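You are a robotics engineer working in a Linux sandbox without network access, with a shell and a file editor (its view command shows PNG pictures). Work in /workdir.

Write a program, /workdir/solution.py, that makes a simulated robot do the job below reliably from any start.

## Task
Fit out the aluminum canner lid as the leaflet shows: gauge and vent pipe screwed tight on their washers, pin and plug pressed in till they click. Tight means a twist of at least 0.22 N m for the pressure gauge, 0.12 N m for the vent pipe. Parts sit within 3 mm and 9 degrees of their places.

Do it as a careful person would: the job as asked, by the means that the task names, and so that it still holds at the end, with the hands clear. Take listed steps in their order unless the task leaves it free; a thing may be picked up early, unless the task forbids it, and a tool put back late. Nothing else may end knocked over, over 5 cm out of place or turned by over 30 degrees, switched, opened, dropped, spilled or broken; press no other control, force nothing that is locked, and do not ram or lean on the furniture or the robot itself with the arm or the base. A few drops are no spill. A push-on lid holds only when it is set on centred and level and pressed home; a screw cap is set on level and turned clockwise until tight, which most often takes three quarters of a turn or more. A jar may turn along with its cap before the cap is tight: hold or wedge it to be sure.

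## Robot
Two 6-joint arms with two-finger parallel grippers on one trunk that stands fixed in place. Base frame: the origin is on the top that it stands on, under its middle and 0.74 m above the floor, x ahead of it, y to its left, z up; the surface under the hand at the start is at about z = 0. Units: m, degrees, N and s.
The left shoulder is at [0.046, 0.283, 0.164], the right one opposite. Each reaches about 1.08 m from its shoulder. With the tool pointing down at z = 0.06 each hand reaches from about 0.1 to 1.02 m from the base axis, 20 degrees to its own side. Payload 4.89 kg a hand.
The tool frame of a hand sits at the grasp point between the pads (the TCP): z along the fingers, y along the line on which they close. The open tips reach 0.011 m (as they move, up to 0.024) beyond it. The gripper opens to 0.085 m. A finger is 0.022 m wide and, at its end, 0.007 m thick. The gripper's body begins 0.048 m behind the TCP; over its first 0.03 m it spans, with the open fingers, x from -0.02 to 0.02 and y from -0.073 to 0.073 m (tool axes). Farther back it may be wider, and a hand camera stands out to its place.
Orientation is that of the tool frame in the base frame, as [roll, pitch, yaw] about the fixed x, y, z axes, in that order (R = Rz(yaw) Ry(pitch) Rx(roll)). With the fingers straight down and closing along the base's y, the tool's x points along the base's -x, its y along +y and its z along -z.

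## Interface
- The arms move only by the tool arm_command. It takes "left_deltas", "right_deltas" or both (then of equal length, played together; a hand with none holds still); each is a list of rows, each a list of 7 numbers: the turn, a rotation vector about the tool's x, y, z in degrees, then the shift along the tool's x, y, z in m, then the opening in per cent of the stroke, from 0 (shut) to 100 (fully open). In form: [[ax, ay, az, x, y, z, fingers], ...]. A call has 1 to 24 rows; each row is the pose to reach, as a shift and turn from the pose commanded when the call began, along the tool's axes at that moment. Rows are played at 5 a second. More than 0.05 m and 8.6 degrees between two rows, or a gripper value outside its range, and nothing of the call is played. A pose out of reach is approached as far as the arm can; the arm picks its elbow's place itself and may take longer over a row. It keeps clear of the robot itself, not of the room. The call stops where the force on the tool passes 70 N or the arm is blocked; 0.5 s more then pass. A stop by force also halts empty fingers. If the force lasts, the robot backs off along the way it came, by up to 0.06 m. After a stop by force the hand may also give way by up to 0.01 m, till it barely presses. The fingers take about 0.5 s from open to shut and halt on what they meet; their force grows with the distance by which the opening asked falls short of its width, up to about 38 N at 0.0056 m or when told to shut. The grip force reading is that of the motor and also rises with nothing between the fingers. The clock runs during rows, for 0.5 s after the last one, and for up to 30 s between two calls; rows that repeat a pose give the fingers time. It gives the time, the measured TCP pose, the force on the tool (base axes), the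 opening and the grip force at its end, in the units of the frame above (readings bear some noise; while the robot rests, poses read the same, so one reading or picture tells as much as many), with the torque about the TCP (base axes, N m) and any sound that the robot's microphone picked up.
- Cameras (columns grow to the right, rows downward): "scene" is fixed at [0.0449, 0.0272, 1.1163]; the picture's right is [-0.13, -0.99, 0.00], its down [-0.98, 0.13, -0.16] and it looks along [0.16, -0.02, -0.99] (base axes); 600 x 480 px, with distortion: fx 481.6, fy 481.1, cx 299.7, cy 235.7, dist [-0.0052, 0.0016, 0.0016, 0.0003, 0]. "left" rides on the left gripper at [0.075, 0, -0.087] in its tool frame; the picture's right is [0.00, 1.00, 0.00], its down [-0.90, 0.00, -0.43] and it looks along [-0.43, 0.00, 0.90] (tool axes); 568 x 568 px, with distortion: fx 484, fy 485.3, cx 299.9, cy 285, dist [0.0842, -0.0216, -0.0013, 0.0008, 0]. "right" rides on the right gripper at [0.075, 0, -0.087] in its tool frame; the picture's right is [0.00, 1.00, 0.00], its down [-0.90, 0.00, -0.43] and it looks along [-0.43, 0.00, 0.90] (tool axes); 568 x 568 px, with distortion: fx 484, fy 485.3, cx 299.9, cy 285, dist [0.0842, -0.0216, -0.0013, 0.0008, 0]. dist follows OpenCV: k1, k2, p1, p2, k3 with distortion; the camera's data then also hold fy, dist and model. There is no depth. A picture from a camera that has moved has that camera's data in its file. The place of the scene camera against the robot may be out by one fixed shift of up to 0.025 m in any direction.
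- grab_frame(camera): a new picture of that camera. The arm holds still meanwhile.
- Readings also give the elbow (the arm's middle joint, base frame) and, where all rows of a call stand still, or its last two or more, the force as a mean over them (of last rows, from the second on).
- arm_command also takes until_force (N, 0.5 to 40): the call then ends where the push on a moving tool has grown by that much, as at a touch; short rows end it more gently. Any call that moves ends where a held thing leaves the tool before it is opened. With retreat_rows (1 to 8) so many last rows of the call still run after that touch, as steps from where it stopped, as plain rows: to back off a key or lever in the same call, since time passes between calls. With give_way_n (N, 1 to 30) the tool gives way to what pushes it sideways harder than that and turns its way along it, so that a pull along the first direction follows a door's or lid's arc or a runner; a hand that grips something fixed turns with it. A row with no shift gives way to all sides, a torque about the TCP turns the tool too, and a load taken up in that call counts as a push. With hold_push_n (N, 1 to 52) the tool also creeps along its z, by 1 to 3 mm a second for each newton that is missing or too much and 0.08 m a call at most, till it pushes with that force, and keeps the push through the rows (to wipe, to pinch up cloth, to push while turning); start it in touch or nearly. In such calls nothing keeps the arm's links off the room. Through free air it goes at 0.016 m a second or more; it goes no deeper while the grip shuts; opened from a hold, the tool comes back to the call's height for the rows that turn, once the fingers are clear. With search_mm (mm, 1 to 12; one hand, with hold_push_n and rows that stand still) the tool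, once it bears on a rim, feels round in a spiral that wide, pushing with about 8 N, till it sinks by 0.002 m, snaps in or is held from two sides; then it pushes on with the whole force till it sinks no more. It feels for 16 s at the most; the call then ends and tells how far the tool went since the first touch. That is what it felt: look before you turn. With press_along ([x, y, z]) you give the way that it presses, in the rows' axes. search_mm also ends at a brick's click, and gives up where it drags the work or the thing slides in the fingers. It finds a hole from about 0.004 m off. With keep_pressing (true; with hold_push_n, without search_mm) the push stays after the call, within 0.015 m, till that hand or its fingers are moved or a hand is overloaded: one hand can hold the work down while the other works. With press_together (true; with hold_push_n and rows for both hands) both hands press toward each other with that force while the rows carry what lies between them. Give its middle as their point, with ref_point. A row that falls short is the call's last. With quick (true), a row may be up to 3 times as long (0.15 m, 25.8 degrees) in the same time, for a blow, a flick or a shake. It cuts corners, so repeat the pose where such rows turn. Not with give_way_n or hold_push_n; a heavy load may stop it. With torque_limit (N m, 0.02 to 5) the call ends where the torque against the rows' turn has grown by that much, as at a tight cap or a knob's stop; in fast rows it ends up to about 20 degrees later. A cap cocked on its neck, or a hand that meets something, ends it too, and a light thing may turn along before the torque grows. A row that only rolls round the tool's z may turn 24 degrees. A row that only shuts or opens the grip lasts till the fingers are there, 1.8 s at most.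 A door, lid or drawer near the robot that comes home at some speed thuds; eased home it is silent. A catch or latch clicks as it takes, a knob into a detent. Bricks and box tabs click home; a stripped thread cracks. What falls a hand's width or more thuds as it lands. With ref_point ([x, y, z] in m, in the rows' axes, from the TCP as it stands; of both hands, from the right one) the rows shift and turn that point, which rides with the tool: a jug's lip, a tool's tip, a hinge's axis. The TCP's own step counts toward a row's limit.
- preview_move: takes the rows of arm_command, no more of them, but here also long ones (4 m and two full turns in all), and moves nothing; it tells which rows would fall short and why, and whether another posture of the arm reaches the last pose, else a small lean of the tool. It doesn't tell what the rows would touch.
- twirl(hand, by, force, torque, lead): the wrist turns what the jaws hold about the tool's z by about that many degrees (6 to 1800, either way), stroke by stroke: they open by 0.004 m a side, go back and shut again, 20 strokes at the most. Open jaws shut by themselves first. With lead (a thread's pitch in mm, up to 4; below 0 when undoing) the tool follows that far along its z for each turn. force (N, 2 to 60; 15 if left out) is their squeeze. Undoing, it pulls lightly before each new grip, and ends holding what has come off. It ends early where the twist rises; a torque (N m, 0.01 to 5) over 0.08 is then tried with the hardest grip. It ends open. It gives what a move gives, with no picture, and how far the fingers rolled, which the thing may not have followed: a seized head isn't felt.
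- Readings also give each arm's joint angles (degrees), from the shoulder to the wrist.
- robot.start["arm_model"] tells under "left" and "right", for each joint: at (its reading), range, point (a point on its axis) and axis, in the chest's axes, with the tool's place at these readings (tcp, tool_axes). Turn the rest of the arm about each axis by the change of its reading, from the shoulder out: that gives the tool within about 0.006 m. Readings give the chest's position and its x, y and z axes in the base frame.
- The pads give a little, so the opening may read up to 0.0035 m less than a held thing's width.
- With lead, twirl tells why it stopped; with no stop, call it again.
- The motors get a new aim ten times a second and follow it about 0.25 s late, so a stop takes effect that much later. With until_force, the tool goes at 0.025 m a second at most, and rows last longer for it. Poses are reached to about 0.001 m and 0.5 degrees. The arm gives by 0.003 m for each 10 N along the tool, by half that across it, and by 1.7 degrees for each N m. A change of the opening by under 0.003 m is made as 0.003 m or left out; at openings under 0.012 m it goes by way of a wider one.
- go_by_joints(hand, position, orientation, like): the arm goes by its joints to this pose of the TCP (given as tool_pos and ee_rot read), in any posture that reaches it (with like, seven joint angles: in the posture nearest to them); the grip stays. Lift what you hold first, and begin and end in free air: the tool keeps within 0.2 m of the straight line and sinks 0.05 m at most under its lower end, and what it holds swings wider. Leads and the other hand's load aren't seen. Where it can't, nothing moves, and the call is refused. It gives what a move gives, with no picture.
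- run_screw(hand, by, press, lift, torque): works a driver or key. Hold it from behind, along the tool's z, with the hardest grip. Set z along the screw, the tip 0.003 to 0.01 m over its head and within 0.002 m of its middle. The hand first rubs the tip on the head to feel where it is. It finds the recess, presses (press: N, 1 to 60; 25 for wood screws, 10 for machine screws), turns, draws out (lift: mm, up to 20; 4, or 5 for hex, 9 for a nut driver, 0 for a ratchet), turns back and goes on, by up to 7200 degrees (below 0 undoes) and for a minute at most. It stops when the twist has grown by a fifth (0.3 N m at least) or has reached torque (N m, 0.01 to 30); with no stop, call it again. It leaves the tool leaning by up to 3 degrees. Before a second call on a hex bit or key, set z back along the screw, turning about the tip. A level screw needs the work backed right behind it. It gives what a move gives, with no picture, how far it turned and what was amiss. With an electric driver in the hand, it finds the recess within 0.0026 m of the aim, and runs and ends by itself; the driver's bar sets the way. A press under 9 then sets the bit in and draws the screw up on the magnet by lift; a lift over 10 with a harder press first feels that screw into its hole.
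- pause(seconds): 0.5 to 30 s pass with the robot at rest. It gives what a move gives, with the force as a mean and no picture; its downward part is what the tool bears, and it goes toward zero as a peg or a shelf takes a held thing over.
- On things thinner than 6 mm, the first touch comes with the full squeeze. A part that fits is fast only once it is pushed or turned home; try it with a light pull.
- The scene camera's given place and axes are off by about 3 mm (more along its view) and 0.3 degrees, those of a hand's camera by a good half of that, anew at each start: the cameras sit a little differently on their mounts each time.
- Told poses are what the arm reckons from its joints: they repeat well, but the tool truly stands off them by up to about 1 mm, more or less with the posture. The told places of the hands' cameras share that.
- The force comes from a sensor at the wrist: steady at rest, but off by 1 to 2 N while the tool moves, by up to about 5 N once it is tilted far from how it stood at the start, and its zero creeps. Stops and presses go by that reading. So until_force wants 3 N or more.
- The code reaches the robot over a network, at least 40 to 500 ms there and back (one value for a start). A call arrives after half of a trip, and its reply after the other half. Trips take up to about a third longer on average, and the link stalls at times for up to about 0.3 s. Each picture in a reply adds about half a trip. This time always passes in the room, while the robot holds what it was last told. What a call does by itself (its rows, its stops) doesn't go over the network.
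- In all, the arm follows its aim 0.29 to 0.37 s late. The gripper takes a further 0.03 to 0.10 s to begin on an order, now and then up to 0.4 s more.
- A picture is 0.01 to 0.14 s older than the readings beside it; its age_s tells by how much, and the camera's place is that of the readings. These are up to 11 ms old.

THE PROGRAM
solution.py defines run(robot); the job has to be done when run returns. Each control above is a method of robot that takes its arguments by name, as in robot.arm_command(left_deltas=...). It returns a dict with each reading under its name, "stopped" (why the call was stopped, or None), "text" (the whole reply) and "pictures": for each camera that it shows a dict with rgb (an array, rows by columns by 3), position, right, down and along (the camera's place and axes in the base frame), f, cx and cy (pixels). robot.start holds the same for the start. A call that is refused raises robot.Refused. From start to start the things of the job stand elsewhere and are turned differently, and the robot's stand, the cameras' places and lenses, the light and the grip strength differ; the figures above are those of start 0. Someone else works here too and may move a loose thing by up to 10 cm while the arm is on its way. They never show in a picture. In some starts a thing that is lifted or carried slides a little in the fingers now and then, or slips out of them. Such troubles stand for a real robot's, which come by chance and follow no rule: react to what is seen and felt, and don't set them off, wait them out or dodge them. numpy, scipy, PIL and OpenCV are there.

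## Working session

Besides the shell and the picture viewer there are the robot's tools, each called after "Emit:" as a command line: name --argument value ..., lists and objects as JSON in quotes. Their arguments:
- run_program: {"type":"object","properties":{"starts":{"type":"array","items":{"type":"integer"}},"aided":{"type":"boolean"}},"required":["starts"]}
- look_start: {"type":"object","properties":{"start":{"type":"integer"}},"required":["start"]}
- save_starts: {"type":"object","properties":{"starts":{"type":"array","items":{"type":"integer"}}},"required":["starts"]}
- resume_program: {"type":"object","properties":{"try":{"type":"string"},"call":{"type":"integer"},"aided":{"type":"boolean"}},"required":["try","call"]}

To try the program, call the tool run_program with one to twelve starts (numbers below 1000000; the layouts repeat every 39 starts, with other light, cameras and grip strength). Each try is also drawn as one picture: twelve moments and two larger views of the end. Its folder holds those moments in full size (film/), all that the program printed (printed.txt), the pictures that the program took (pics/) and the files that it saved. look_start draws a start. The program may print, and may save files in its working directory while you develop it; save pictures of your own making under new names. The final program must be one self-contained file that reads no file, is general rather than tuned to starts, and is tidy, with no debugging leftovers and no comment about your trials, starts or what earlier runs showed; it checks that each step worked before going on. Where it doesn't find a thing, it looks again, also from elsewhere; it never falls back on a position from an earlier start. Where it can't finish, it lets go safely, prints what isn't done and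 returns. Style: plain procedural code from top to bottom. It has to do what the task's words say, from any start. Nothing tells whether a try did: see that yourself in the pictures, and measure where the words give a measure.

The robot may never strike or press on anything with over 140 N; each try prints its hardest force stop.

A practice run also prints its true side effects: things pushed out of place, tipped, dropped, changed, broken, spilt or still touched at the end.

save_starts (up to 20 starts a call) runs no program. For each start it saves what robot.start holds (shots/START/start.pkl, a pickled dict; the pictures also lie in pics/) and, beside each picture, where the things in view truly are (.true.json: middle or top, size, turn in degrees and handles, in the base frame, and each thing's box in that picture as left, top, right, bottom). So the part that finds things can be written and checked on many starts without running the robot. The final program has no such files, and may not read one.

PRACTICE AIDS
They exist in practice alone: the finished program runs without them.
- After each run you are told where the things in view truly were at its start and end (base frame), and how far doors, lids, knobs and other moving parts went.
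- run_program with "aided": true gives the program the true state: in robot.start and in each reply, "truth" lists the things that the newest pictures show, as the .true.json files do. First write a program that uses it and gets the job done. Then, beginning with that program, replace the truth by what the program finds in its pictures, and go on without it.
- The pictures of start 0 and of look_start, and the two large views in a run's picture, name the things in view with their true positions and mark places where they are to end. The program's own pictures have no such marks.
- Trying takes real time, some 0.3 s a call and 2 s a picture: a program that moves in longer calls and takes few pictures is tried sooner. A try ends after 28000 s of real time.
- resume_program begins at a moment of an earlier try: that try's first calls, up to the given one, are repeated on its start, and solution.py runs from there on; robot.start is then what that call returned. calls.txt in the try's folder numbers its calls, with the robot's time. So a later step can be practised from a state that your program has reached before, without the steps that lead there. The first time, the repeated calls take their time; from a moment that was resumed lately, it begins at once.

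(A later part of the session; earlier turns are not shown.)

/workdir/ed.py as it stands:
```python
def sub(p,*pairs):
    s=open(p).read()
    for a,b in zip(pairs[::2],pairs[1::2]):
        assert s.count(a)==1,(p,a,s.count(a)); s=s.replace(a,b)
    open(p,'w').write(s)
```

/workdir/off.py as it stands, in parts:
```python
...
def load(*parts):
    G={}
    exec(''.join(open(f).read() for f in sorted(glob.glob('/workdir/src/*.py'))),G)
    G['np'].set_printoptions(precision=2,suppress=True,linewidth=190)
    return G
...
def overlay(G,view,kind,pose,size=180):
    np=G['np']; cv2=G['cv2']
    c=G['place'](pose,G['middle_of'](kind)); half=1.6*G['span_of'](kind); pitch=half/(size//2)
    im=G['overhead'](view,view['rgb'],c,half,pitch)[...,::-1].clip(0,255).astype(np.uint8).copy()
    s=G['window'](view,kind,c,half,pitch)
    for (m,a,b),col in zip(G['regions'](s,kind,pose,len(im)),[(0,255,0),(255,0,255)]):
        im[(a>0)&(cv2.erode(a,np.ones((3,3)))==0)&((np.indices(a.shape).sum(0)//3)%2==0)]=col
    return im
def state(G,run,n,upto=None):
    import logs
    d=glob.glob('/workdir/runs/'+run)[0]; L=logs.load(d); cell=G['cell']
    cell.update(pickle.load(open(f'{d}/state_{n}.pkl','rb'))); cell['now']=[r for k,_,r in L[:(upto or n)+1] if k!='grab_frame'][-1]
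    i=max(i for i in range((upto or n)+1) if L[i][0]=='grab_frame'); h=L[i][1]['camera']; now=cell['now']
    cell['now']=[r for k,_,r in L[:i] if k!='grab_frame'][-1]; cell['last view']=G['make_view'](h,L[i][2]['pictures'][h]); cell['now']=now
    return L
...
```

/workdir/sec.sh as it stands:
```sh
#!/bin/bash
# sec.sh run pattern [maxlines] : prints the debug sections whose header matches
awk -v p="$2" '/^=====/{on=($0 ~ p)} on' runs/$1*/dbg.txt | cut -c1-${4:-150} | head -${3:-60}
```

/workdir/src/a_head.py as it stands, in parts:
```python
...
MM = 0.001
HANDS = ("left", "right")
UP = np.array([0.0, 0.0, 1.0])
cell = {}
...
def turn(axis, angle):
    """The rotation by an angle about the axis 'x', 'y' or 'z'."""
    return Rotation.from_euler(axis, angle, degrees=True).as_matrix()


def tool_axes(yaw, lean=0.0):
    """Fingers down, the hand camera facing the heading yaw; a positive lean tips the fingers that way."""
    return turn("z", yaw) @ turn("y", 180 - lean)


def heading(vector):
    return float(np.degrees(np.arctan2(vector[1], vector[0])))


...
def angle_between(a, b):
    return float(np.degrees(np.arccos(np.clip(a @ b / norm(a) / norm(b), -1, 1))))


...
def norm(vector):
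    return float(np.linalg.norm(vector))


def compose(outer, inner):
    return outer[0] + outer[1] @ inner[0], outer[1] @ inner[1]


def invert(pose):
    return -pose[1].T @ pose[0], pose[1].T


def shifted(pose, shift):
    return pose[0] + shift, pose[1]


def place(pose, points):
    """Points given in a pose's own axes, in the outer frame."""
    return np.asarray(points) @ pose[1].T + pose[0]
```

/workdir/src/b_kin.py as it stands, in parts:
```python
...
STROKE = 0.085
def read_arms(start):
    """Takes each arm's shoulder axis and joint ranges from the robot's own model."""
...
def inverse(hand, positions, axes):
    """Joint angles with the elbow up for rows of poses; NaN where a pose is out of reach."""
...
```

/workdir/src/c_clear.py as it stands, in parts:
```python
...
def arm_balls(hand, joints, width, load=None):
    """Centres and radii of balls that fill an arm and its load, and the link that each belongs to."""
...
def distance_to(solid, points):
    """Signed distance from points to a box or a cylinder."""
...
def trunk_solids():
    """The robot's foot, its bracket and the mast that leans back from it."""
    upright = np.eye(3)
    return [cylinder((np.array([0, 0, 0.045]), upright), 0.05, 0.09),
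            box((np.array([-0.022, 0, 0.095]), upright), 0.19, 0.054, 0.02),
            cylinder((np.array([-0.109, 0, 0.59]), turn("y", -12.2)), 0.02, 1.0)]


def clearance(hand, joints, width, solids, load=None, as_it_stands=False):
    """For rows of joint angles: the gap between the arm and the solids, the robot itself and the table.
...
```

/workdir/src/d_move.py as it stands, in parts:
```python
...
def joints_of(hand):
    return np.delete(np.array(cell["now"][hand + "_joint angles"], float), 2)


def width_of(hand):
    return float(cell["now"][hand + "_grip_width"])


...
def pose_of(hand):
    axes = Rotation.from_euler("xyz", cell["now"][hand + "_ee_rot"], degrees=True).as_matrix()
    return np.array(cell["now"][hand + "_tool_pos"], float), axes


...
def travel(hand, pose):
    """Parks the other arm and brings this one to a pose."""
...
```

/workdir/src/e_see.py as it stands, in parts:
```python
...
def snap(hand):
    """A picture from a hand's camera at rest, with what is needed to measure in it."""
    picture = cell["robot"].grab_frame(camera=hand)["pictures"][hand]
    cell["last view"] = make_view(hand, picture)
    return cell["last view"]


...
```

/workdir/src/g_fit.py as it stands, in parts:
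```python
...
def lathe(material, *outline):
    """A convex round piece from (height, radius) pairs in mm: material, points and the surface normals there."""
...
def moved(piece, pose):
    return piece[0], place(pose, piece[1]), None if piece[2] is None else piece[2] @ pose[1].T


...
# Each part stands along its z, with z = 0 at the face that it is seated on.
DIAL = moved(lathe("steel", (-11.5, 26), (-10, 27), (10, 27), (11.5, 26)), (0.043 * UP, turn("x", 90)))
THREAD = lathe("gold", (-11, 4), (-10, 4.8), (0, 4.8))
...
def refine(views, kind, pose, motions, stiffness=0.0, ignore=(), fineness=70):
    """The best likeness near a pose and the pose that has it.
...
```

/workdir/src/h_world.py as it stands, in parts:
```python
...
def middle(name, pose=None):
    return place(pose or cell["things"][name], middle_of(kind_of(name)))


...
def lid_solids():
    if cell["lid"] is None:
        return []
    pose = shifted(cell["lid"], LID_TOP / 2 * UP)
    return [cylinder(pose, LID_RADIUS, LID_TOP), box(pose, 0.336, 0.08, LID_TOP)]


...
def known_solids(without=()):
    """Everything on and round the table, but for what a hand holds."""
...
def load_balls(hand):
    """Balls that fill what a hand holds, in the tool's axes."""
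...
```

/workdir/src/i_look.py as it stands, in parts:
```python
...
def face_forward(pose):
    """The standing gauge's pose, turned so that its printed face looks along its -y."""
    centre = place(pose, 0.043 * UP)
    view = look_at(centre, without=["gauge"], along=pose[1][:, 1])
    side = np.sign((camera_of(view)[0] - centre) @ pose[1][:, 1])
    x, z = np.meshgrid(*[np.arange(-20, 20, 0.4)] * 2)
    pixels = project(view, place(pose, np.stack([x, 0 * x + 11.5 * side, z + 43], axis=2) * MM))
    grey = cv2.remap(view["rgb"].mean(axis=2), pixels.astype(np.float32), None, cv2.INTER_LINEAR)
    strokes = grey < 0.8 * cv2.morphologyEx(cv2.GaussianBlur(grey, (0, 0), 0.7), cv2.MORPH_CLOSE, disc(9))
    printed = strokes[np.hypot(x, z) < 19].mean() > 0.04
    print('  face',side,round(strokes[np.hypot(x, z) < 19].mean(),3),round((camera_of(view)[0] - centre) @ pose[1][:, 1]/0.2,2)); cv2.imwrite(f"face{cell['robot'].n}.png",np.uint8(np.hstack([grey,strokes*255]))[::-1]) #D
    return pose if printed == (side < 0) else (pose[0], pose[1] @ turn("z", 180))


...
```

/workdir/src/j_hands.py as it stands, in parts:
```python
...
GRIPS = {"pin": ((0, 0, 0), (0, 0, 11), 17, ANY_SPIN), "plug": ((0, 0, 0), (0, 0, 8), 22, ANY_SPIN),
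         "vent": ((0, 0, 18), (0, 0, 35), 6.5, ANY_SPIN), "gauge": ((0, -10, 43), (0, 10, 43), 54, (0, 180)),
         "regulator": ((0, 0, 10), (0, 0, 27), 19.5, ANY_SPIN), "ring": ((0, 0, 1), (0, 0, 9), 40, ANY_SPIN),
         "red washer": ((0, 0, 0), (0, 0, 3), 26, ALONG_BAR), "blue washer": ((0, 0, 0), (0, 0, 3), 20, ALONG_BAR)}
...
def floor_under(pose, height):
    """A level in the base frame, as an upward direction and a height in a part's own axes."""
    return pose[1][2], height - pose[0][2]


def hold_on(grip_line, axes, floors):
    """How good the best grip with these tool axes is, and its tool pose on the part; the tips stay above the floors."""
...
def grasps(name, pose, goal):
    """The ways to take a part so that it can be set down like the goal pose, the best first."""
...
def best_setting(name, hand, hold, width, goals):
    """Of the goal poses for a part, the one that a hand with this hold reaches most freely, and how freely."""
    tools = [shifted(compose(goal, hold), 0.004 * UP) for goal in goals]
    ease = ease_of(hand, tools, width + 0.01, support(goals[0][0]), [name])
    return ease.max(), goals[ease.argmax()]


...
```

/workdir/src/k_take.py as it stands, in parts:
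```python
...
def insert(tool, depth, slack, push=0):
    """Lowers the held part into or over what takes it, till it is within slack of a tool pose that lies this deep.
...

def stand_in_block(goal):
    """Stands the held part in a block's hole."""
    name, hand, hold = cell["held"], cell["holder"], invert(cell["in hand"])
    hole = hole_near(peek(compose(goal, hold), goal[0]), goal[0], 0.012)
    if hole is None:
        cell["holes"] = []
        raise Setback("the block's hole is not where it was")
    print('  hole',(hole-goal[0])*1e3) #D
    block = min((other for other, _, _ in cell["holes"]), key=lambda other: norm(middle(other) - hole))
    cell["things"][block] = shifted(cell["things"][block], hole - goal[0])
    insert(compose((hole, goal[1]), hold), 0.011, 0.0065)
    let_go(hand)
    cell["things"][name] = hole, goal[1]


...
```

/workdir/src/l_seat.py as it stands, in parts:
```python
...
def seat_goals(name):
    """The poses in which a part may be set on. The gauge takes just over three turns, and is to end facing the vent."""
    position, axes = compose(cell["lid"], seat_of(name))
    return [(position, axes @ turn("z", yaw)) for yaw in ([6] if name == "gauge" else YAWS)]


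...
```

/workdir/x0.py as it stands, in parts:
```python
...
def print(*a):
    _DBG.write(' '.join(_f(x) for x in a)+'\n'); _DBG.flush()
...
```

View /workdir/v/a.png

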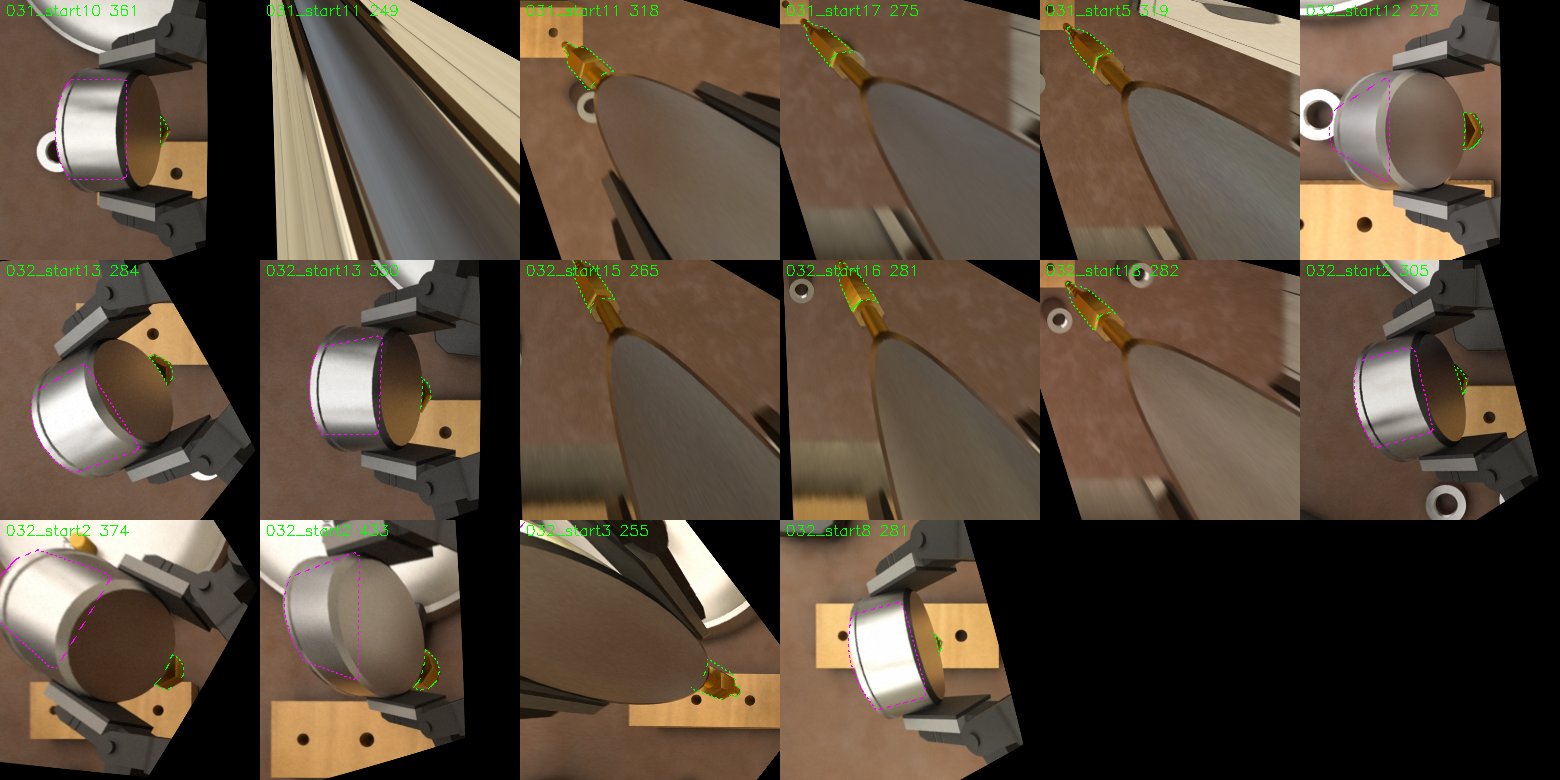

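```bash
cd /workdir && cat > t29.py <<'E'
import off,pickle,cv2,numpy as np,sys
G=off.load(); globals().update({k:v for k,v in G.items() if not k.startswith('__')})
ims=[]
for c in pickle.load(open('gcases.pkl','rb')):
    cell['mount'],cell['tint']=c['mount'],c['tint']; v=c['view']; tool=v['tool']; t=c['truth']
    fake={**v,'tool':(np.zeros(3),tool_axes(0,15))}
    pose=compose(fake['tool'],c['inhand']); dial=place(pose,0.043*UP); mid=middle('gauge',pose)
    def about(ax): return np.r_[np.cross(ax,mid-dial)*np.pi/180/MM,ax]
    motions=np.array([about(pose[1][:,1]),about(fake['tool'][1][:,1])])
    s0=refine([fake],'gauge',pose,np.zeros((1,6)),ignore=('steel',),fineness=150)[0]
    s,p=refine([fake],'gauge',pose,motions,2e-4,ignore=('steel',),fineness=150)
    rv=Rotation.from_matrix(pose[1].T@p[1]).as_rotvec(degrees=True)
    real=compose(tool,compose(invert(fake['tool']),p)); bel=compose(tool,c['inhand'])
    print(c['tag'],'lean',round(angle_between(tool[1][:,2],-UP)),'cam',round(tool[1][2,0],1),round(s0,2),round(s,2),'tilt true',t['tilt'],'bel',round(angle_between(bel[1][:,2],UP)),'fit',round(angle_between(real[1][:,2],UP)),'rot',np.round(rv,1),'h',round((t['foot_top_z'][1]-t['foot_top_z'][0])*1e3))
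    im=off.overlay(G,fake,'gauge',p,260); cv2.putText(im,c['tag'],(5,15),0,0.5,(0,255,0),1); ims.append(im[:260,:260])
ims=ims[:24]; ims+=[0*ims[0]]*(-len(ims)%6)
cv2.imwrite('v/a.png',np.vstack([np.hstack(ims[i:i+6]) for i in range(0,len(ims),6)]))
E
python3 t29.py
```

```text
031_start10 361 lean 60 cam 0.9 0.29 0.74 tilt true 0 bel 1 fit 3 rot [-3.4  0.1 -0. ] h 81
031_start11 249 lean 60 cam -0.9 0.4 0.61 tilt true 7 bel 1 fit 7 rot [ 4.  -4.9 -0.1] h 88
031_start11 318 lean 40 cam -0.6 0.81 0.82 tilt true 0 bel 0 fit 2 rot [-2.   0.2 -0. ] h 82
031_start17 275 lean 50 cam -0.8 0.74 0.74 tilt true 1 bel 1 fit 1 rot [-0.4 -0.5 -0. ] h 82
031_start5 319 lean 50 cam -0.8 0.74 0.74 tilt true 0 bel 1 fit 1 rot [ 1.   0.3 -0. ] h 82
032_start12 273 lean 60 cam 0.9 0.62 0.86 tilt true 20 bel 20 fit 16 rot [-4.1  0.2  0. ] h 84
032_start13 284 lean 70 cam 0.9 0.58 0.8 tilt true 5 bel 2 fit 5 rot [-2.4 -3.   0.1] h 86
032_start13 350 lean 60 cam 0.9 0.11 0.85 tilt true 5 bel 1 fit 9 rot [-6.4  5.2 -0.1] h 87
032_start15 265 lean 50 cam -0.8 0.73 0.75 tilt true 1 bel 0 fit 2 rot [-2.2  0.5 -0. ] h 81
032_start16 281 lean 50 cam -0.8 0.73 0.77 tilt true 0 bel 1 fit 4 rot [-4.3  0.  -0. ] h 82
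032_start18 282 lean 50 cam -0.8 0.74 0.75 tilt true 0 bel 0 fit 1 rot [ 0.9  0.6 -0. ] h 81
032_start2 305 lean 60 cam 0.9 0.16 0.7 tilt true 3 bel 1 fit 5 rot [-4.8 -1.2  0.1] h 84
032_start2 374 lean 80 cam 1.0 0.64 0.88 tilt true 1 bel 0 fit 4 rot [-3.9  1.1 -0. ] h 82
032_start2 433 lean 64 cam 0.8 0.64 0.72 tilt true 17 bel 17 fit 15 rot [-2.6 -0.1 -1.4] h 86
032_start3 255 lean 33 cam -0.5 0.79 0.83 tilt true 2 bel 1 fit 2 rot [-2.6 -0.2  0.7] h 84
032_start8 281 lean 50 cam 0.8 0.17 0.51 tilt true 1 bel 1 fit 2 rot [-2.1 -1.1 -0. ] h 82
```

View /workdir/v/a.png

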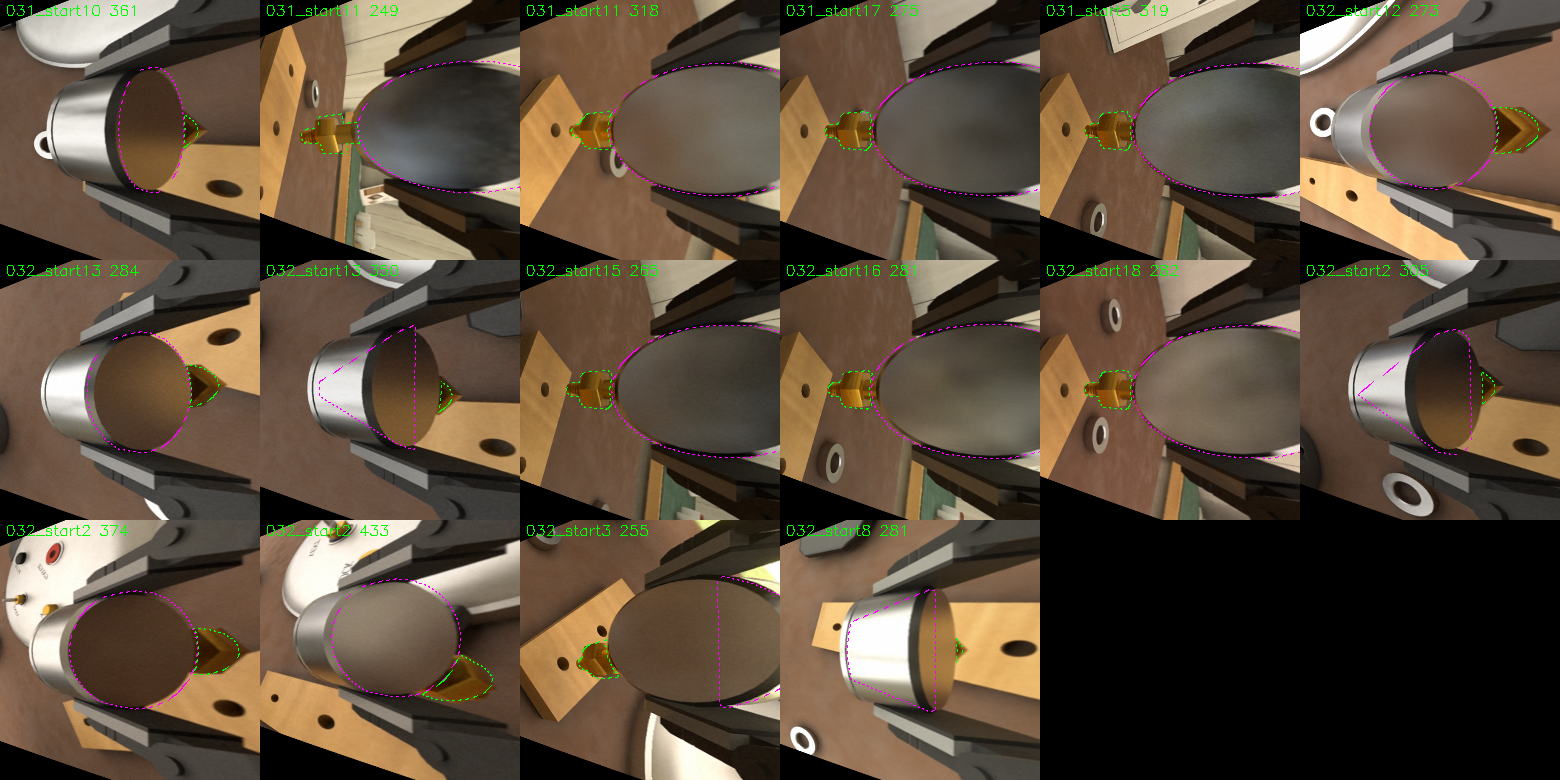

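```bash
cd /workdir && python3 - <<'E'
from ed import sub
sub('src/k_take.py','''def stand_in_block(goal):
    """Stands the held part in a block's hole."""
''','''def note_roll(view):
    """Corrects the pose of a gauge that is held by its rim by how far it has rolled, which its brass stem shows."""
    facing = {**view, "tool": (np.zeros(3), tool_axes(0, 40))}
    pose = compose(facing["tool"], cell["in hand"])
    lever = np.radians(middle("gauge", pose) - place(pose, DIAL_CENTRE)) / MM
    motions = np.array([np.r_[np.cross(axis, lever), axis] for axis in (pose[1][:, 1], facing["tool"][1][:, 1])])
    score, seen = refine([facing], "gauge", pose, motions, 2e-4, ("steel",), 150)
    roll = turn("y", Rotation.from_matrix(pose[1].T @ seen[1]).as_rotvec(degrees=True)[1])
    print('  roll',round(score,2),Rotation.from_matrix(pose[1].T @ seen[1]).as_rotvec(degrees=True)) #D
    if score > 0.4:
        cell["in hand"] = compose(cell["in hand"], (DIAL_CENTRE - roll @ DIAL_CENTRE, roll))


def stand_in_block(goal):
    """Stands the held part in a block's hole."""
''','''    insert(compose((hole, goal[1]), hold), 0.011, 0.0065)
''','''    if name == "gauge":
        travel(hand, compose((hole + 0.035 * UP, goal[1]), hold))
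        note_roll(snap(hand))
    insert(compose((hole, goal[1]), invert(cell["in hand"])), 0.011, 0.0065)
''')
sub('src/g_fit.py','''DIAL = moved(lathe("steel", (-11.5, 26), (-10, 27), (10, 27), (11.5, 26)), (0.043 * UP, turn("x", 90)))''','''DIAL_CENTRE = 0.043 * UP
DIAL = moved(lathe("steel", (-11.5, 26), (-10, 27), (10, 27), (11.5, 26)), (DIAL_CENTRE, turn("x", 90)))''')
sub('src/i_look.py','place(pose, 0.043 * UP)','place(pose, DIAL_CENTRE)')
sub('src/l_seat.py','[6] if name','[2] if name')
E
grep -h tighten runs/032_*/dbg.txt | awk '{printf $2" "}'; echo; ls runs/032_start16/state* runs/032_start9/state* runs/032_start5/state* runs/032_start23/state*; ./sec.sh 032_start16 "ring" 12 200; ./sec.sh 032_start5 plug 60 170 | grep -v touch; ./sec.sh 032_start9 pin 20 170
```

```text
0.2 0.24 0.23 0.35 0.33 0.38 0.21 0.23 0.12 0.29 0.21 0.24 0.53 0.17 -0.02 0.32 0.39 0.17 0.13 0.15 0.43 0.24 0.07 0.16 0.38 0.15 0.13 0.28 0.41 0.07 0.04 0.34 0.22 0.47 
runs/032_start16/state_1.pkl
runs/032_start16/state_150.pkl
runs/032_start16/state_174.pkl
runs/032_start16/state_197.pkl
runs/032_start16/state_267.pkl
runs/032_start16/state_343.pkl
runs/032_start16/state_378.pkl
runs/032_start16/state_394.pkl
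runs/032_start16/state_407.pkl
runs/032_start16/state_420.pkl
runs/032_start16/state_63.pkl
runs/032_start16/state_99.pkl
runs/032_start23/state_1.pkl
runs/032_start23/state_130.pkl
runs/032_start23/state_154.pkl
runs/032_start23/state_170.pkl
runs/032_start23/state_197.pkl
runs/032_start23/state_202.pkl
runs/032_start23/state_64.pkl
runs/032_start23/state_94.pkl
runs/032_start5/state_1.pkl
runs/032_start5/state_108.pkl
runs/032_start5/state_123.pkl
runs/032_start5/state_62.pkl
runs/032_start5/state_93.pkl
runs/032_start9/state_1.pkl
runs/032_start9/state_125.pkl
runs/032_start9/state_141.pkl
runs/032_start9/state_157.pkl
runs/032_start9/state_63.pkl
runs/032_start9/state_94.pkl
===== ring 1 # 378 t 926 wall 2192 cpu 34
  inspect ring 1 0.86 0.89 [65.5 274.8 5.0] [0.2 0.3 -1.1] 0 0.0
      true-belief [-0.5 0.2 0.0] tilt 0 0 yaw -88.0 0
  pick ring 1 right 0.9 [-1.3 0.0 0.0] lean 10 open 0.052 worth 1.66
      true-belief [0.8 0.2 0.0] tilt 0 0 yaw -88.0 0
  at [-2.2 -1.9 18.5] |#391 p [65.4 275.0 44.0] F [-0.7 -0.3 1.1] Tz 0.01 w 52.5  {'right hand out of reach, approached as far as the arm can': "row 3 (row 3: the arm would meet the robot's body; shor
  gripped |#391 p [65.4 275.0 44.0] F [-0.7 -0.3 1.1] Tz 0.01 w 52.5  {'right hand out of reach, approached as far as the arm can': "row 3 (row 3: the arm would meet the robot's body; short by 0.003 m
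Setback with the ring 1: the fingers missed the ring 1.
===== ring 1 # 394 t 971 wall 2267 cpu 36
  inspect ring 1 0.89 0.9 [64.5 275.0 5.0] [0.0 0.3 -0.8] 0 0.0
      true-belief [0.5 0.0 0.0] tilt 0 0 yaw -88.0 0
  pick ring 1 right 0.9 [-0.3 0.0 0.0] lean 10 open 0.052 worth 1.66
===== plug # 1 t 1 wall 2 cpu 0
mount right 32 [-1.4 -0.4 1.4 -0.2 0.1 -0.0 257.3 -32.5 179.8] 0.27
mount left 32 [0.5 0.6 -0.5 -0.1 0.0 0.0 257.2 -32.4 179.8] 0.28
{'leaflet': [621, 68, 50], 'block 1': [479, -266, 9], 'block 2': [341, 251, 9], 'ring 1': [373, 376, 5], 'ring 2': [266, 385, 5], 'gauge': [312, 164, 12], 'pin': [154, 16
===== plug # 62 t 162 wall 328 cpu 10
  inspect plug 0.85 0.86 [444.9 -207.1 10.0] [0.1 -0.2 -1.5] 180 0.0
      true-belief [0.1 0.1 0.0] tilt 180 180 yaw 105.0 0
  pick plug left 0.87 [-1.5 -0.0 0.0] lean 40 open 0.034 worth -0.28
      true-belief [1.6 0.2 0.0] tilt 180 180 yaw 105.0 0
  at [ 0.2  0.1 -0.3] |#70 p [432.8 -207.0 26.8] F [1.1 -3.0 1.3] Tz 0.28 w 34.0  
  gripped |#71 p [432.7 -207.0 26.7] F [1.1 -3.3 1.2] Tz 0.3 w 20.9  
     inhand gripped (tool) [-0.3 0.0 -0.3] tilt 180 180 z [0.0 20.0]
     inhand lifted (tool) [-0.3 -0.7 0.0] tilt 180 180 z [60.0 80.0]
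  inspect plug 0.78 0.82 [424.3 -444.3 10.0] [-0.1 -0.3 1.6] 180 0.0
      true-belief [-0.3 1.3 -1.0] tilt 54 180 yaw 173.0 0
  pick plug left 0.64 [3.7 -7.4 0.0] lean 40 open 0.034 worth -0.28
      true-belief [-4.0 8.7 -1.0] tilt 54 180 yaw 173.0 0
Setback with the plug: the plug is no longer where it was.
===== plug # 93 t 274 wall 562 cpu 32
  inspect plug 0.76 0.78 [424.5 -444.1 10.0] [-0.2 -0.3 1.2] 180 0.0
      true-belief [-0.5 1.1 -1.0] tilt 54 180 yaw 173.0 0
  pick plug left 0.65 [3.5 -7.5 0.0] lean 40 open 0.034 worth -0.28
      true-belief [-4.0 8.6 -1.0] tilt 54 180 yaw 173.0 0
Setback with the plug: the plug is no longer where it was.
===== plug # 108 t 336 wall 670 cpu 42
  inspect plug 0.75 0.79 [424.4 -444.0 10.0] [-0.2 -0.4 1.7] 180 0.0
      true-belief [-0.4 1.0 -1.0] tilt 54 180 yaw 173.0 0
  pick plug left 0.62 [4.0 -8.4 0.0] lean 40 open 0.034 worth -0.28
      true-belief [-4.4 9.4 -1.0] tilt 54 180 yaw 173.0 0
Setback with the plug: the plug is no longer where it was.
===== pin # 94 t 212 wall 465 cpu 13
  inspect pin 0.88 0.89 [314.6 345.1 8.5] [0.0 0.0 -0.7] 90 0.7
      true-belief [-0.6 -0.1 0.5] tilt 90 90 yaw -29.0 -119
  pick pin right 0.9 [-0.5 0.4 0.0] lean 0 open 0.029 worth 2.79
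      true-belief [-0.1 -0.5 0.5] tilt 90 90 yaw -29.0 -119
  at [ 0.4 -0.2 -0.2] |#106 p [309.8 347.8 28.8] F [1.0 -0.3 0.5] Tz 0.03 w 29.2  
  gripped |#107 p [309.9 347.7 28.9] F [0.5 -0.5 1.1] Tz 0.04 w 16.8  
     inhand gripped (tool) [1.2 -0.4 -0.6] tilt 90 90 z [0.0 17.0]
     inhand lifted (tool) [0.9 -0.4 -0.6] tilt 90 90 z [60.0 77.0]
  inspect pin 0.87 0.89 [426.8 346.8 8.5] [-0.0 0.1 -0.6] 90 1.2
      true-belief [0.2 0.2 0.5] tilt 90 90 yaw -1.0 0
  pick pin right 0.83 [0.1 -0.4 0.0] lean 20 open 0.029 worth -0.34
      true-belief [0.0 0.6 0.5] tilt 90 90 yaw -1.0 0
  at [ 0.9 -0.1  0. ] |#122 p [427.9 326.5 28.4] F [1.0 -1.0 0.5] Tz 0.07 w 29.6  
  gripped |#123 p [428.0 326.5 28.5] F [1.2 -1.3 0.9] Tz 0.06 w 16.8  
     inhand gripped (tool) [-0.3 -0.1 0.6] tilt 90 90 z [-2.0 19.0]
     inhand lifted (tool) [-0.7 0.5 0.2] tilt 90 90 z [58.0 78.0]
  peek [0.0 0.0 50.0] 0
Setback with the pin: no free way for the right arm.
===== pin # 125 t 293 wall 621 cpu 19
```

```bash
cd /workdir && cat > t30.py <<'E'
import off,numpy as np
G=off.load(); globals().update({k:v for k,v in G.items() if not k.startswith('__')})
L=off.state(G,'032_start9',125)
h=cell['holder']; print(h,joints_of(h),joints_of('left'),pose_of(h)[0],angle_between(pose_of(h)[1][:,2],-UP),cell['lid'][0])
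ease,goal=best_setting('pin',h,invert(cell['in hand']),width_of(h),seat_goals('pin')); tool=compose(goal,invert(cell['in hand']))
print(ease,goal[0]); q=inverse(h,*shifted(tool,0.033*UP))[0]; print(q)
for s in np.linspace(0,1,6):
    j=joints_of(h)*(1-s)+q*s
    print(s,[clearance(h,j,width_of(h),th,load_balls(h),True)[0]*1e3 for th in ([],known_solids(),lid_solids())])
E
python3 t30.py;  ./sec.sh 032_start9 pin 40 170 | tail -19
```

```text
right [ 50.9  45.   71.4 131.8  77.6 -37.7] [-155.    -0.3  100.1  100.1   89.9  -60.2] [0.43 0.33 0.09] 19.700243724268265 [ 0.23 -0.09  0.  ]
0.11788877894308225 [ 0.16 -0.1   0.03]
[  91.28   39.98  154.53  228.41  155.67 -126.4 ]
0.0 [np.float64(108.00000000000001), np.float64(108.00000000000001), np.float64(108.00000000000001)]
0.2 [np.float64(39.30208531761445), np.float64(39.30208531761445), np.float64(39.30208531761445)]
0.4 [np.float64(-14.127016512696777), np.float64(-26.380238204864288), np.float64(-14.127016512696777)]
0.6000000000000001 [np.float64(-61.520577144578695), np.float64(-61.520577144578695), np.float64(-61.520577144578695)]
0.8 [np.float64(-54.215313085422075), np.float64(-54.215313085422075), np.float64(-54.215313085422075)]
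1.0 [np.float64(9.960115194762663), np.float64(9.960115194762663), np.float64(9.960115194762663)]
      true-belief [0.0 0.1 0.5] tilt 90 90 yaw -29.0 -29
  pick pin right 0.88 [-0.1 -0.4 0.0] lean 20 open 0.029 worth -0.28
      true-belief [0.1 0.4 0.5] tilt 90 90 yaw -29.0 -29
  at [0.2 0.2 0.3] |#138 p [290.4 333.5 28.7] F [1.0 -0.3 0.0] Tz 0.08 w 29.2  
  gripped |#139 p [290.2 333.5 28.5] F [0.6 -0.3 -0.3] Tz 0.06 w 16.8  
     inhand gripped (tool) [0.3 0.1 0.6] tilt 90 90 z [-2.0 18.0]
     inhand lifted (tool) [-0.2 -0.0 0.3] tilt 90 90 z [58.0 78.0]
  peek [0.0 0.0 50.0] 0
Setback with the pin: no free way for the right arm.
===== pin # 141 t 328 wall 694 cpu 23
  inspect pin 0.86 0.88 [293.0 351.9 8.5] [-0.1 0.2 -1.1] 90 2.8
      true-belief [0.0 0.1 -0.5] tilt 90 90 yaw 151.0 -29
  pick pin right 0.87 [-0.4 -0.4 0.0] lean 20 open 0.029 worth -0.28
      true-belief [0.4 0.5 -0.5] tilt 90 90 yaw 151.0 -29
  at [ 0.1 -0.3  0.3] |#154 p [283.4 334.0 28.7] F [1.1 -0.6 0.3] Tz 0.07 w 29.2  
  gripped |#155 p [283.4 333.8 28.6] F [0.5 0.0 0.2] Tz 0.04 w 16.8  
     inhand gripped (tool) [-0.4 0.4 -0.0] tilt 90 90 z [-3.0 20.0]
     inhand lifted (tool) [-0.4 0.2 -0.1] tilt 90 90 z [57.0 80.0]
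  peek [0.0 0.0 50.0] 0
```

```bash
cd /workdir && cat > t30.py <<'E'
import off,numpy as np
G=off.load(); globals().update({k:v for k,v in G.items() if not k.startswith('__')})
L=off.state(G,'032_start9',94)
print({k:np.round(middle(k)*1e3).astype(int).tolist() for k in cell['things']},cell['lid'][0],heading(cell['lid'][1][:,0]),cell['base'])
pose=cell['things']['pin']; goals=seat_goals('pin')
gs=grasps('pin',pose,goals[0]); seen=set()
for g in gs:
    key=g['hand'],g['later'][1].tobytes()
    if key in seen: continue
    seen.add(key); e,goal=best_setting('pin',g['hand'],g['later'],g['width'],goals); t=compose(goal,g['later'])
    print(g['hand'],round(g['worth'],2),'pick lean',round(angle_between(compose(pose,g['hold'])[1][:,2],-UP)),'set',round(angle_between(t[1][:,2],-UP)),'cam',round(t[1][2,0],1),round(e,2),inverse(g['hand'],*t)[0].round())
for h in HANDS:
  for pitch in (-80,-70,-60,-50,-40,40,50,60,70,80):
    w,hold=hold_on(GRIPS['pin'],tool_axes(90,pitch),[floor_under(goals[0],0.0315)])
    e,goal=best_setting('pin',h,hold,0.017,goals); print(h,pitch,round(w,2),round(e,2),inverse(h,*compose(goal,hold))[0].round())
E
python3 t30.py
```

```text
{'leaflet': [541, 54, 50], 'block 1': [291, 150, 9], 'block 2': [285, -346, 9], 'ring 1': [166, 314, 5], 'ring 2': [223, 240, 5], 'gauge': [312, 86, 12], 'plug': [307, -98, 31], 'red washer': [336, -352, 28], 'pin': [314, 345, 8], 'vent': [81, 106, 9], 'blue washer': [284, -346, 28], 'regulator': [292, -464, 24], 'bar 1': [284, -346, 22], 'bar 2': [336, -352, 22]} [ 0.23 -0.09  0.  ] 0.4295240674014154 {'left': array([0.06, 0.42, 0.16]), 'right': array([ 0.06, -0.42,  0.16])}
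right 0.05 pick lean 10 set 80 cam -1.0 -inf [nan nan nan nan nan nan]
right 0.04 pick lean 10 set 80 cam 1.0 -inf [ 67.  43.  95.  58. 113.  -4.]
right -0.5 pick lean 20 set 70 cam -0.9 -inf [nan nan nan nan nan nan]
left -80 0.88 -inf [ 41.  64. 140. 280.  42. 169.]
left -70 0.88 -inf [ 43.  54. 146. 262.  47. 160.]
left -60 0.87 1.13 [54. 44. 78. 65. 69. 13.]
left -50 0.87 1.15 [55. 38. 85. 76. 71. 17.]
left -40 0.88 1.18 [60. 35. 87. 83. 80. 12.]
left 40 0.88 1.04 [ 60.  22. 143. 204.  81. -11.]
left 50 0.87 0.97 [ 82.  37.  90.  91. 128. 140.]
left 60 0.87 0.92 [ 84.  42.  84.  79. 132. 148.]
left 70 0.88 -inf [ 72.  59.  55.  44. 106. 174.]
left 80 0.88 -inf [ 73.  67.  45.  32. 107. 177.]
right -80 0.88 -inf [ 67.  43.  95.  58. 113.  -4.]
right -70 0.88 0.01 [  91.   50.  153.  238.  155. -128.]
right -60 0.87 1.2 [ 54.  29. 105.  74.  96.  -3.]
right -50 0.87 1.19 [ 54.  23. 111.  84.  95.  -4.]
right -40 0.88 1.17 [ 53.  15. 117.  93.  95.  -6.]
right 40 0.88 0.99 [ 63.  15. 119.  97. 107. 158.]
right 50 0.87 0.9 [ 65.  22. 112.  87. 109. 163.]
right 60 0.87 0.12 [ 86.  36. 156. 222. 145.  55.]
right 70 0.88 -inf [nan nan nan nan nan nan]
right 80 0.88 -inf [nan nan nan nan nan nan]
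```

```bash
cd /workdir && cat pe.py t26.py; grep -h "pick " runs/03[12]_*/dbg.txt | awk '{n=$2; if($3~/washer|^[12]$/) n=$2"_"$3; print n,$NF}' | sort -k1,1 -k2,2g | awk '{a[$1]=a[$1]" "$2} END{for(k in a) print k, a[k]}' | cut -c1-260
```

```text
import off,numpy as np,sys,pickle,time
G=off.load(); globals().update({k:v for k,v in G.items() if not k.startswith('__')})
DB=pickle.load(open('db.pkl','rb')); INV={v:k for k,v in off.NAMES.items()}
def setup(s):
    st=pickle.load(open(f'shots/{s}/start.pkl','rb'))
    class R: start=st
    begin(R); nr=0; T=cell['things']
    for t in DB[s]:
        c=np.array(t['centre']); n=t['name']
        if n=='aluminum lid': cell['lid']=level_pose(c[0],c[1],t['yaw'])
        elif n=='leaflet': T['leaflet']=level_pose(c[0],c[1],t['yaw']+90)
        elif n=='fitting block':
            T['block 1']=level_pose(c[0],c[1],t['yaw']+90); cell['holes']=[('block 1',np.array([x,0,BLOCK_TOP]),0.0115) for x in HX]
        elif n=='washer block': T['block 2']=level_pose(c[0],c[1],t['yaw']+90)
    for t in DB[s]:
        c=np.array(t['centre']); k=INV.get(t['name'])
        if k:
            n=k
            if k=='ring': nr+=1; n=f'ring {nr}'
            tilt=min(RESTS[k],key=lambda a:abs(a-t['tilt'])); z=t['foot_top_z'][0] if 'washer' in k else 0
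            T[n]=resting(k,np.r_[c[:2],z],t['yaw']-90*(k=='pin'),tilt)
    note_bars(); cell['last view']={'rgb':np.ones((568,568,3),np.float32),'matrix':np.array([[484,0,290.],[0,484,285],[0,0,1]])}
HX=(-0.009,0.051)
def lean(t): return round(angle_between(t[1][:,2],-UP))
def plan(name):
    pose=cell['things'][name]; threaded=name in SCREWING_GRIPS
    if threaded and pose[1][2,2]>0.98:
        p=plan_transfer(name,pose,seat_goals(name),screwing=True)
        if p: return 'up'
    goals=socket_goals(name) if threaded else seat_goals(name)
    d=plan_transfer(name,pose,goals); g,goal=d or plan_staging(name,goals)
    return f"{'' if d else 'STAGE:'}{g['hand'][0]}{lean(compose(pose,g['hold']))}/{lean(compose(goal,g['later']))}"+('e' if abs(g['later'][1][2,1])>0.9 else '')
def seat(name): cell['fitted'][name]=seat_of(name); set_lid(cell['lid'])
if __name__=='__main__':
  for s in map(int,sys.argv[1:]):
    setup(s); out=[]; t=time.time()
    for name in PARTS:
        if name in cell['things'] and (name not in SCREWING_GRIPS or cell['holes']):
            try: out.append(name[0]+name[-1]+' '+plan(name))
            except Setback as e: out.append('FAIL '+name)
        seat(name)
    print(s,' | '.join(out),round(time.time()-t),flush=True)
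from pe import *
rng=np.random.default_rng(int(sys.argv[1])); n=0; t0=time.time()
while time.time()-t0<400:
    s=rng.integers(39); setup(s); name=rng.choice(['plug','pin','vent','gauge','regulator','ring 1','red washer'])
    if name not in cell['things'] or not cell['holes']: continue
    for o in PARTS[:PARTS.index(name)]: seat(o)
    k=kind_of(name); c=middle(name)+direction(rng.uniform(0,360))*rng.uniform(0.04,0.1); c[2]=0
    pose=resting(k,c,rng.uniform(0,360),rng.choice([t for t in RESTS[k] if not(k=='vent' and t==0)]))
    P=place(pose,points_of(k)); gap=min(distance_to(so,P).min() for so in known_solids([name])+robot_solids())
    if gap<0.004 or c[0]<-0.05 or abs(c[1])>0.58: continue
    cell['things'][name]=pose; n+=1
    try: plan(name)
    except Setback: print('FAIL',s,name,(c*1e3).round(),round(angle_between(pose[1][:,2],UP)),round(heading(pose[1][:,2])),'gap',round(gap*1e3),flush=True)
print(n)
red_washer  1.75 1.82 1.86 1.86 1.88 1.88 1.88 1.89 1.89 1.9 1.9 1.9 1.9 1.93 1.94 1.95 1.96 1.96 1.96 1.96
gauge  -0.86 -0.42 -0.37 -0.33 -0.29 0.1 0.17 0.22 0.23 0.26 0.27 0.33 0.33 0.34 0.35 0.36 0.38 0.38 0.38 0.43 0.46 0.46 0.46 0.5 0.51 2.64 2.7 2.74 2.74 2.76 2.76 2.78 2.78 2.8 2.8 2.8 2.81 2.84
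ring_1  1.13 1.66 1.66 1.66 2.17 2.17 2.18 2.2 2.21 2.22 2.22 2.3 2.31
ring_2  1.67 2.05 2.13 2.13 2.17 2.2 2.23 2.28 2.29
blue_washer  0.68 1.76 1.86 1.88 1.9 1.9 1.95 1.95 1.96 1.97 1.97 1.98 1.98 2.0 2.01 2.01 2.01 2.02 2.02 2.03 2.03
regulator  0.33 0.63 0.67 2.16 2.16 2.17 2.21 2.24 2.27 2.29 2.3 2.3 2.33
pin  -1.04 -0.93 -0.68 -0.64 -0.6 -0.58 -0.58 -0.58 -0.55 -0.5 -0.48 -0.44 -0.41 -0.34 -0.28 -0.28 -0.28 -0.21 0.11 0.13 0.15 0.16 0.22 0.27 0.33 0.35 0.39 0.69 0.85 1.16 1.16 2.29 2.71 2.79
vent  -0.04 0.17 0.27 0.27 0.28 0.28 0.28 0.48 0.49 0.49 0.5 0.5 0.5 0.51 0.52 0.56 0.56 0.56 0.57 0.57 0.6 0.63 0.66 0.67 0.67 0.68 0.79 1.66 1.69 2.08 2.17 2.18 2.18 2.18 2.2 2.2 2.22 2.23 2.24 2.24 2.24 2.26 2.27 2.27 2.28 2.28
plug  -0.37 -0.31 -0.29 -0.28 -0.28 -0.28 -0.28 -0.23 -0.23 -0.05 0.0 0.03 1.51 1.64 2.08 2.1 2.11 2.13 2.14 2.15 2.15 2.15 2.15 2.16 2.18 2.31 2.34 2.34 2.36 2.36 2.36 2.36
```

```bash
cd /workdir && cat > t30.py <<'E'
import off,numpy as np,cv2,logs
G=off.load(); globals().update({k:v for k,v in G.items() if not k.startswith('__')})
L=off.state(G,'032_start16',378,391)
print(L[391][2]['text'][:600])
h='right'; print(joints_of(h),joints_of('left'),clearance(h,joints_of(h),width_of(h),[],None,True))
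c,r,l=arm_balls(h,joints_of(h),width_of(h)); oc,orr,ol=arm_balls('left',joints_of('left'),STROKE)
D=np.linalg.norm(c[0][:,None]-oc[0],axis=2)-r[:,None]-orr
for a in range(2,9):
    print(a,[int(D[l==a][:,ol==b].min()*1e3) for b in range(9)],[int((distance_to(s,c[0][l==a])-r[l==a]).min()*1e3) for s in trunk_solids()])
ims=[np.array(r['pictures'][k['camera']]['rgb'])[...,::-1] for n,k,r in L[378:392] if n=='grab_frame']
cv2.imwrite('v/a.png',cv2.resize(np.hstack(ims),None,fx=0.7,fy=0.7))
E
python3 t30.py
```

```text
time: 966.6
left_tool_pos: [-0.3235, 0.7474, 0.2787]
left_ee_rot: [179.9, 0.0, -85.2]
left_ft_force: [-1.1, -0.6, 0.6]
left_ft_torque: [0.08, -0.16, 0.0]
left_grip_width: 0.0853
left_gripper_force: 0.1
left_joint angles: [-154.9, 0.0, 0.0, 100.1, 100.1, 90.1, -60.1]
left_elbow: [0.0631, 0.4261, 0.5889]
right_tool_pos: [0.0654, 0.275, 0.044]
right_ee_rot: [-179.9, 10.0, -135.1]
right_ft_force: [-0.7, -0.3, 1.1]
right_ft_torque: [0.03, -0.08, 0.01]
right_grip_width: 0.0525
right_gripper_force: 0.0
right_joint angles: [80.5, 35.3, 0.0, 93.0, 136.4, 95.9, 35.2]
right_elbow: [0.0939, -0.177, 0.5108
[ 80.5  35.3  93.  136.4  95.9  35.2] [-154.9    0.   100.1  100.1   90.1  -60.1] [0.01]
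2 [556, 554, 612, 464, 486, 665, 769, 845, 798] [276, 280, 85]
3 [544, 542, 598, 452, 474, 653, 757, 833, 786] [366, 357, 73]
4 [213, 211, 324, 331, 353, 581, 639, 704, 653] [184, 159, 121]
5 [172, 170, 303, 298, 320, 478, 551, 604, 547] [147, 141, 82]
6 [92, 90, 207, 232, 254, 416, 475, 531, 479] [149, 148, 84]
7 [51, 49, 200, 243, 265, 427, 486, 542, 490] [184, 197, 193]
8 [37, 35, 181, 354, 376, 498, 544, 565, 513] [137, 158, 164]
```

View /workdir/v/a.png

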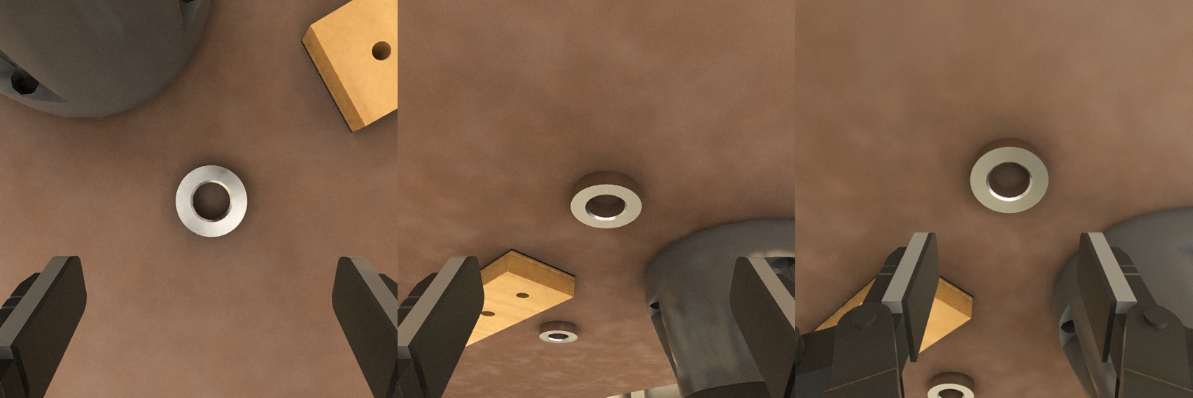

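```bash
cd /workdir && cat > t30.py <<'E'
import off,numpy as np,cv2,logs,glob,re
G=off.load(); globals().update({k:v for k,v in G.items() if not k.startswith('__')})
out=[]
for d in sorted(glob.glob('runs/0[23]*_*')):
    try: L=logs.load(d)
    except Exception: continue
    if 'arm_model' not in L[0][2]: continue
    read_arms(L[0][2])
    for i,(n,k,r) in enumerate(L):
        if n!='arm_command': continue
        cell['now']=r; h='left' if 'left_deltas' in k else 'right'
        c,rad,l=arm_balls(h,joints_of(h),width_of(h)); c=c[0]
        bad=re.findall(r"would meet [^;]*",r['text'])
        for o in HANDS:
            m=(l>=5)&(c[:,2]-rad<0.2)
            if not m.any(): continue
            g=np.hypot(*(c[m,:2]-cell['base'][o][:2]).T)-rad[m]; j=g.argmin()
            if g[j]<0.125 or bad: out.append((round(g[j]*1e3),d[5:],i,h,'own' if o==h else 'other','link',l[m][j],'z',round(c[m][j,2]*1e3),'tcp',(pose_of(h)[0]*1e3).round(),round(angle_between(pose_of(h)[1][:,2],-UP)),bad[:1]))
seen=set()
for o in sorted(out,key=lambda e:e[0]):
    key=(o[1],o[2]//8,bool(o[-1]))
    if key not in seen and len(seen)<30: seen.add(key); print(*o)
E
python3 t30.py
```

```text
89 031_start17 404 right other link 8 z 203 tcp [ 86. 274.  98.] 0 []
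90 031_start17 411 right other link 8 z 134 tcp [ 78. 285.  26.] 10 []
93 031_start11 193 left own link 5 z 255 tcp [356. 291.  29.] 10 []
97 032_start16 411 right other link 8 z 203 tcp [ 72. 267.  98.] 0 []
98 031_start5 417 left other link 8 z 222 tcp [ 192. -374.  112.] 12 []
98 031_start5 424 left other link 8 z 221 tcp [ 192. -375.  112.] 12 []
98 032_start16 398 right other link 8 z 203 tcp [ 73. 267.  98.] 0 []
98 032_start2 293 right other link 8 z 210 tcp [100. 263. 105.] 0 []
98 032_start23 65 left other link 8 z 209 tcp [ 117. -269.  104.] 12 []
101 031_start17 262 right other link 8 z 212 tcp [113. 266. 106.] 0 []
102 032_start15 197 right other link 8 z 102 tcp [236. 379.  50.] 40 []
102 032_start16 391 right other link 8 z 111 tcp [ 65. 275.  44.] 10 ["would meet the robot's body"]
102 032_start16 417 right other link 8 z 146 tcp [ 65. 275.  38.] 10 ["would meet the robot's body"]
102 032_start16 418 right other link 8 z 146 tcp [ 65. 275.  38.] 10 []
102 032_start23 72 left other link 8 z 103 tcp [ 110. -271.   35.] 0 []
102 032_start23 130 left other link 6 z 153 tcp [ 163. -104.   70.] 70 []
103 031_start11 443 right other link 8 z 150 tcp [204. 336.  82.] 0 []
103 032_start15 200 right other link 8 z 139 tcp [244. 396.  88.] 40 []
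103 032_start16 404 right other link 8 z 109 tcp [ 65. 275.  41.] 10 ["would meet the robot's body"]
103 032_start16 405 right other link 8 z 109 tcp [ 65. 275.  41.] 10 []
104 031_start11 448 right other link 8 z 152 tcp [205. 336.  84.] 0 []
104 031_start17 64 left other link 8 z 195 tcp [ 214. -293.  103.] 0 []
104 032_start2 109 right other link 8 z 18 tcp [183. 391.  27.] 45 []
105 032_start16 390 right other link 8 z 122 tcp [ 64. 273.  55.] 10 []
106 032_start13 272 right other link 8 z 149 tcp [124. 267. 105.] 0 []
107 031_start11 391 left other link 8 z 163 tcp [ 237. -391.  116.] 0 []
107 032_start15 369 right other link 8 z 61 tcp [181. 350.  26.] 20 []
108 031_start11 395 left other link 8 z 159 tcp [ 237. -379.   91.] 0 []
108 031_start17 264 right other link 8 z 145 tcp [144. 277. 100.] 12 []
108 032_start12 181 right other link 8 z 142 tcp [236. 419.  97.] 12 []
```

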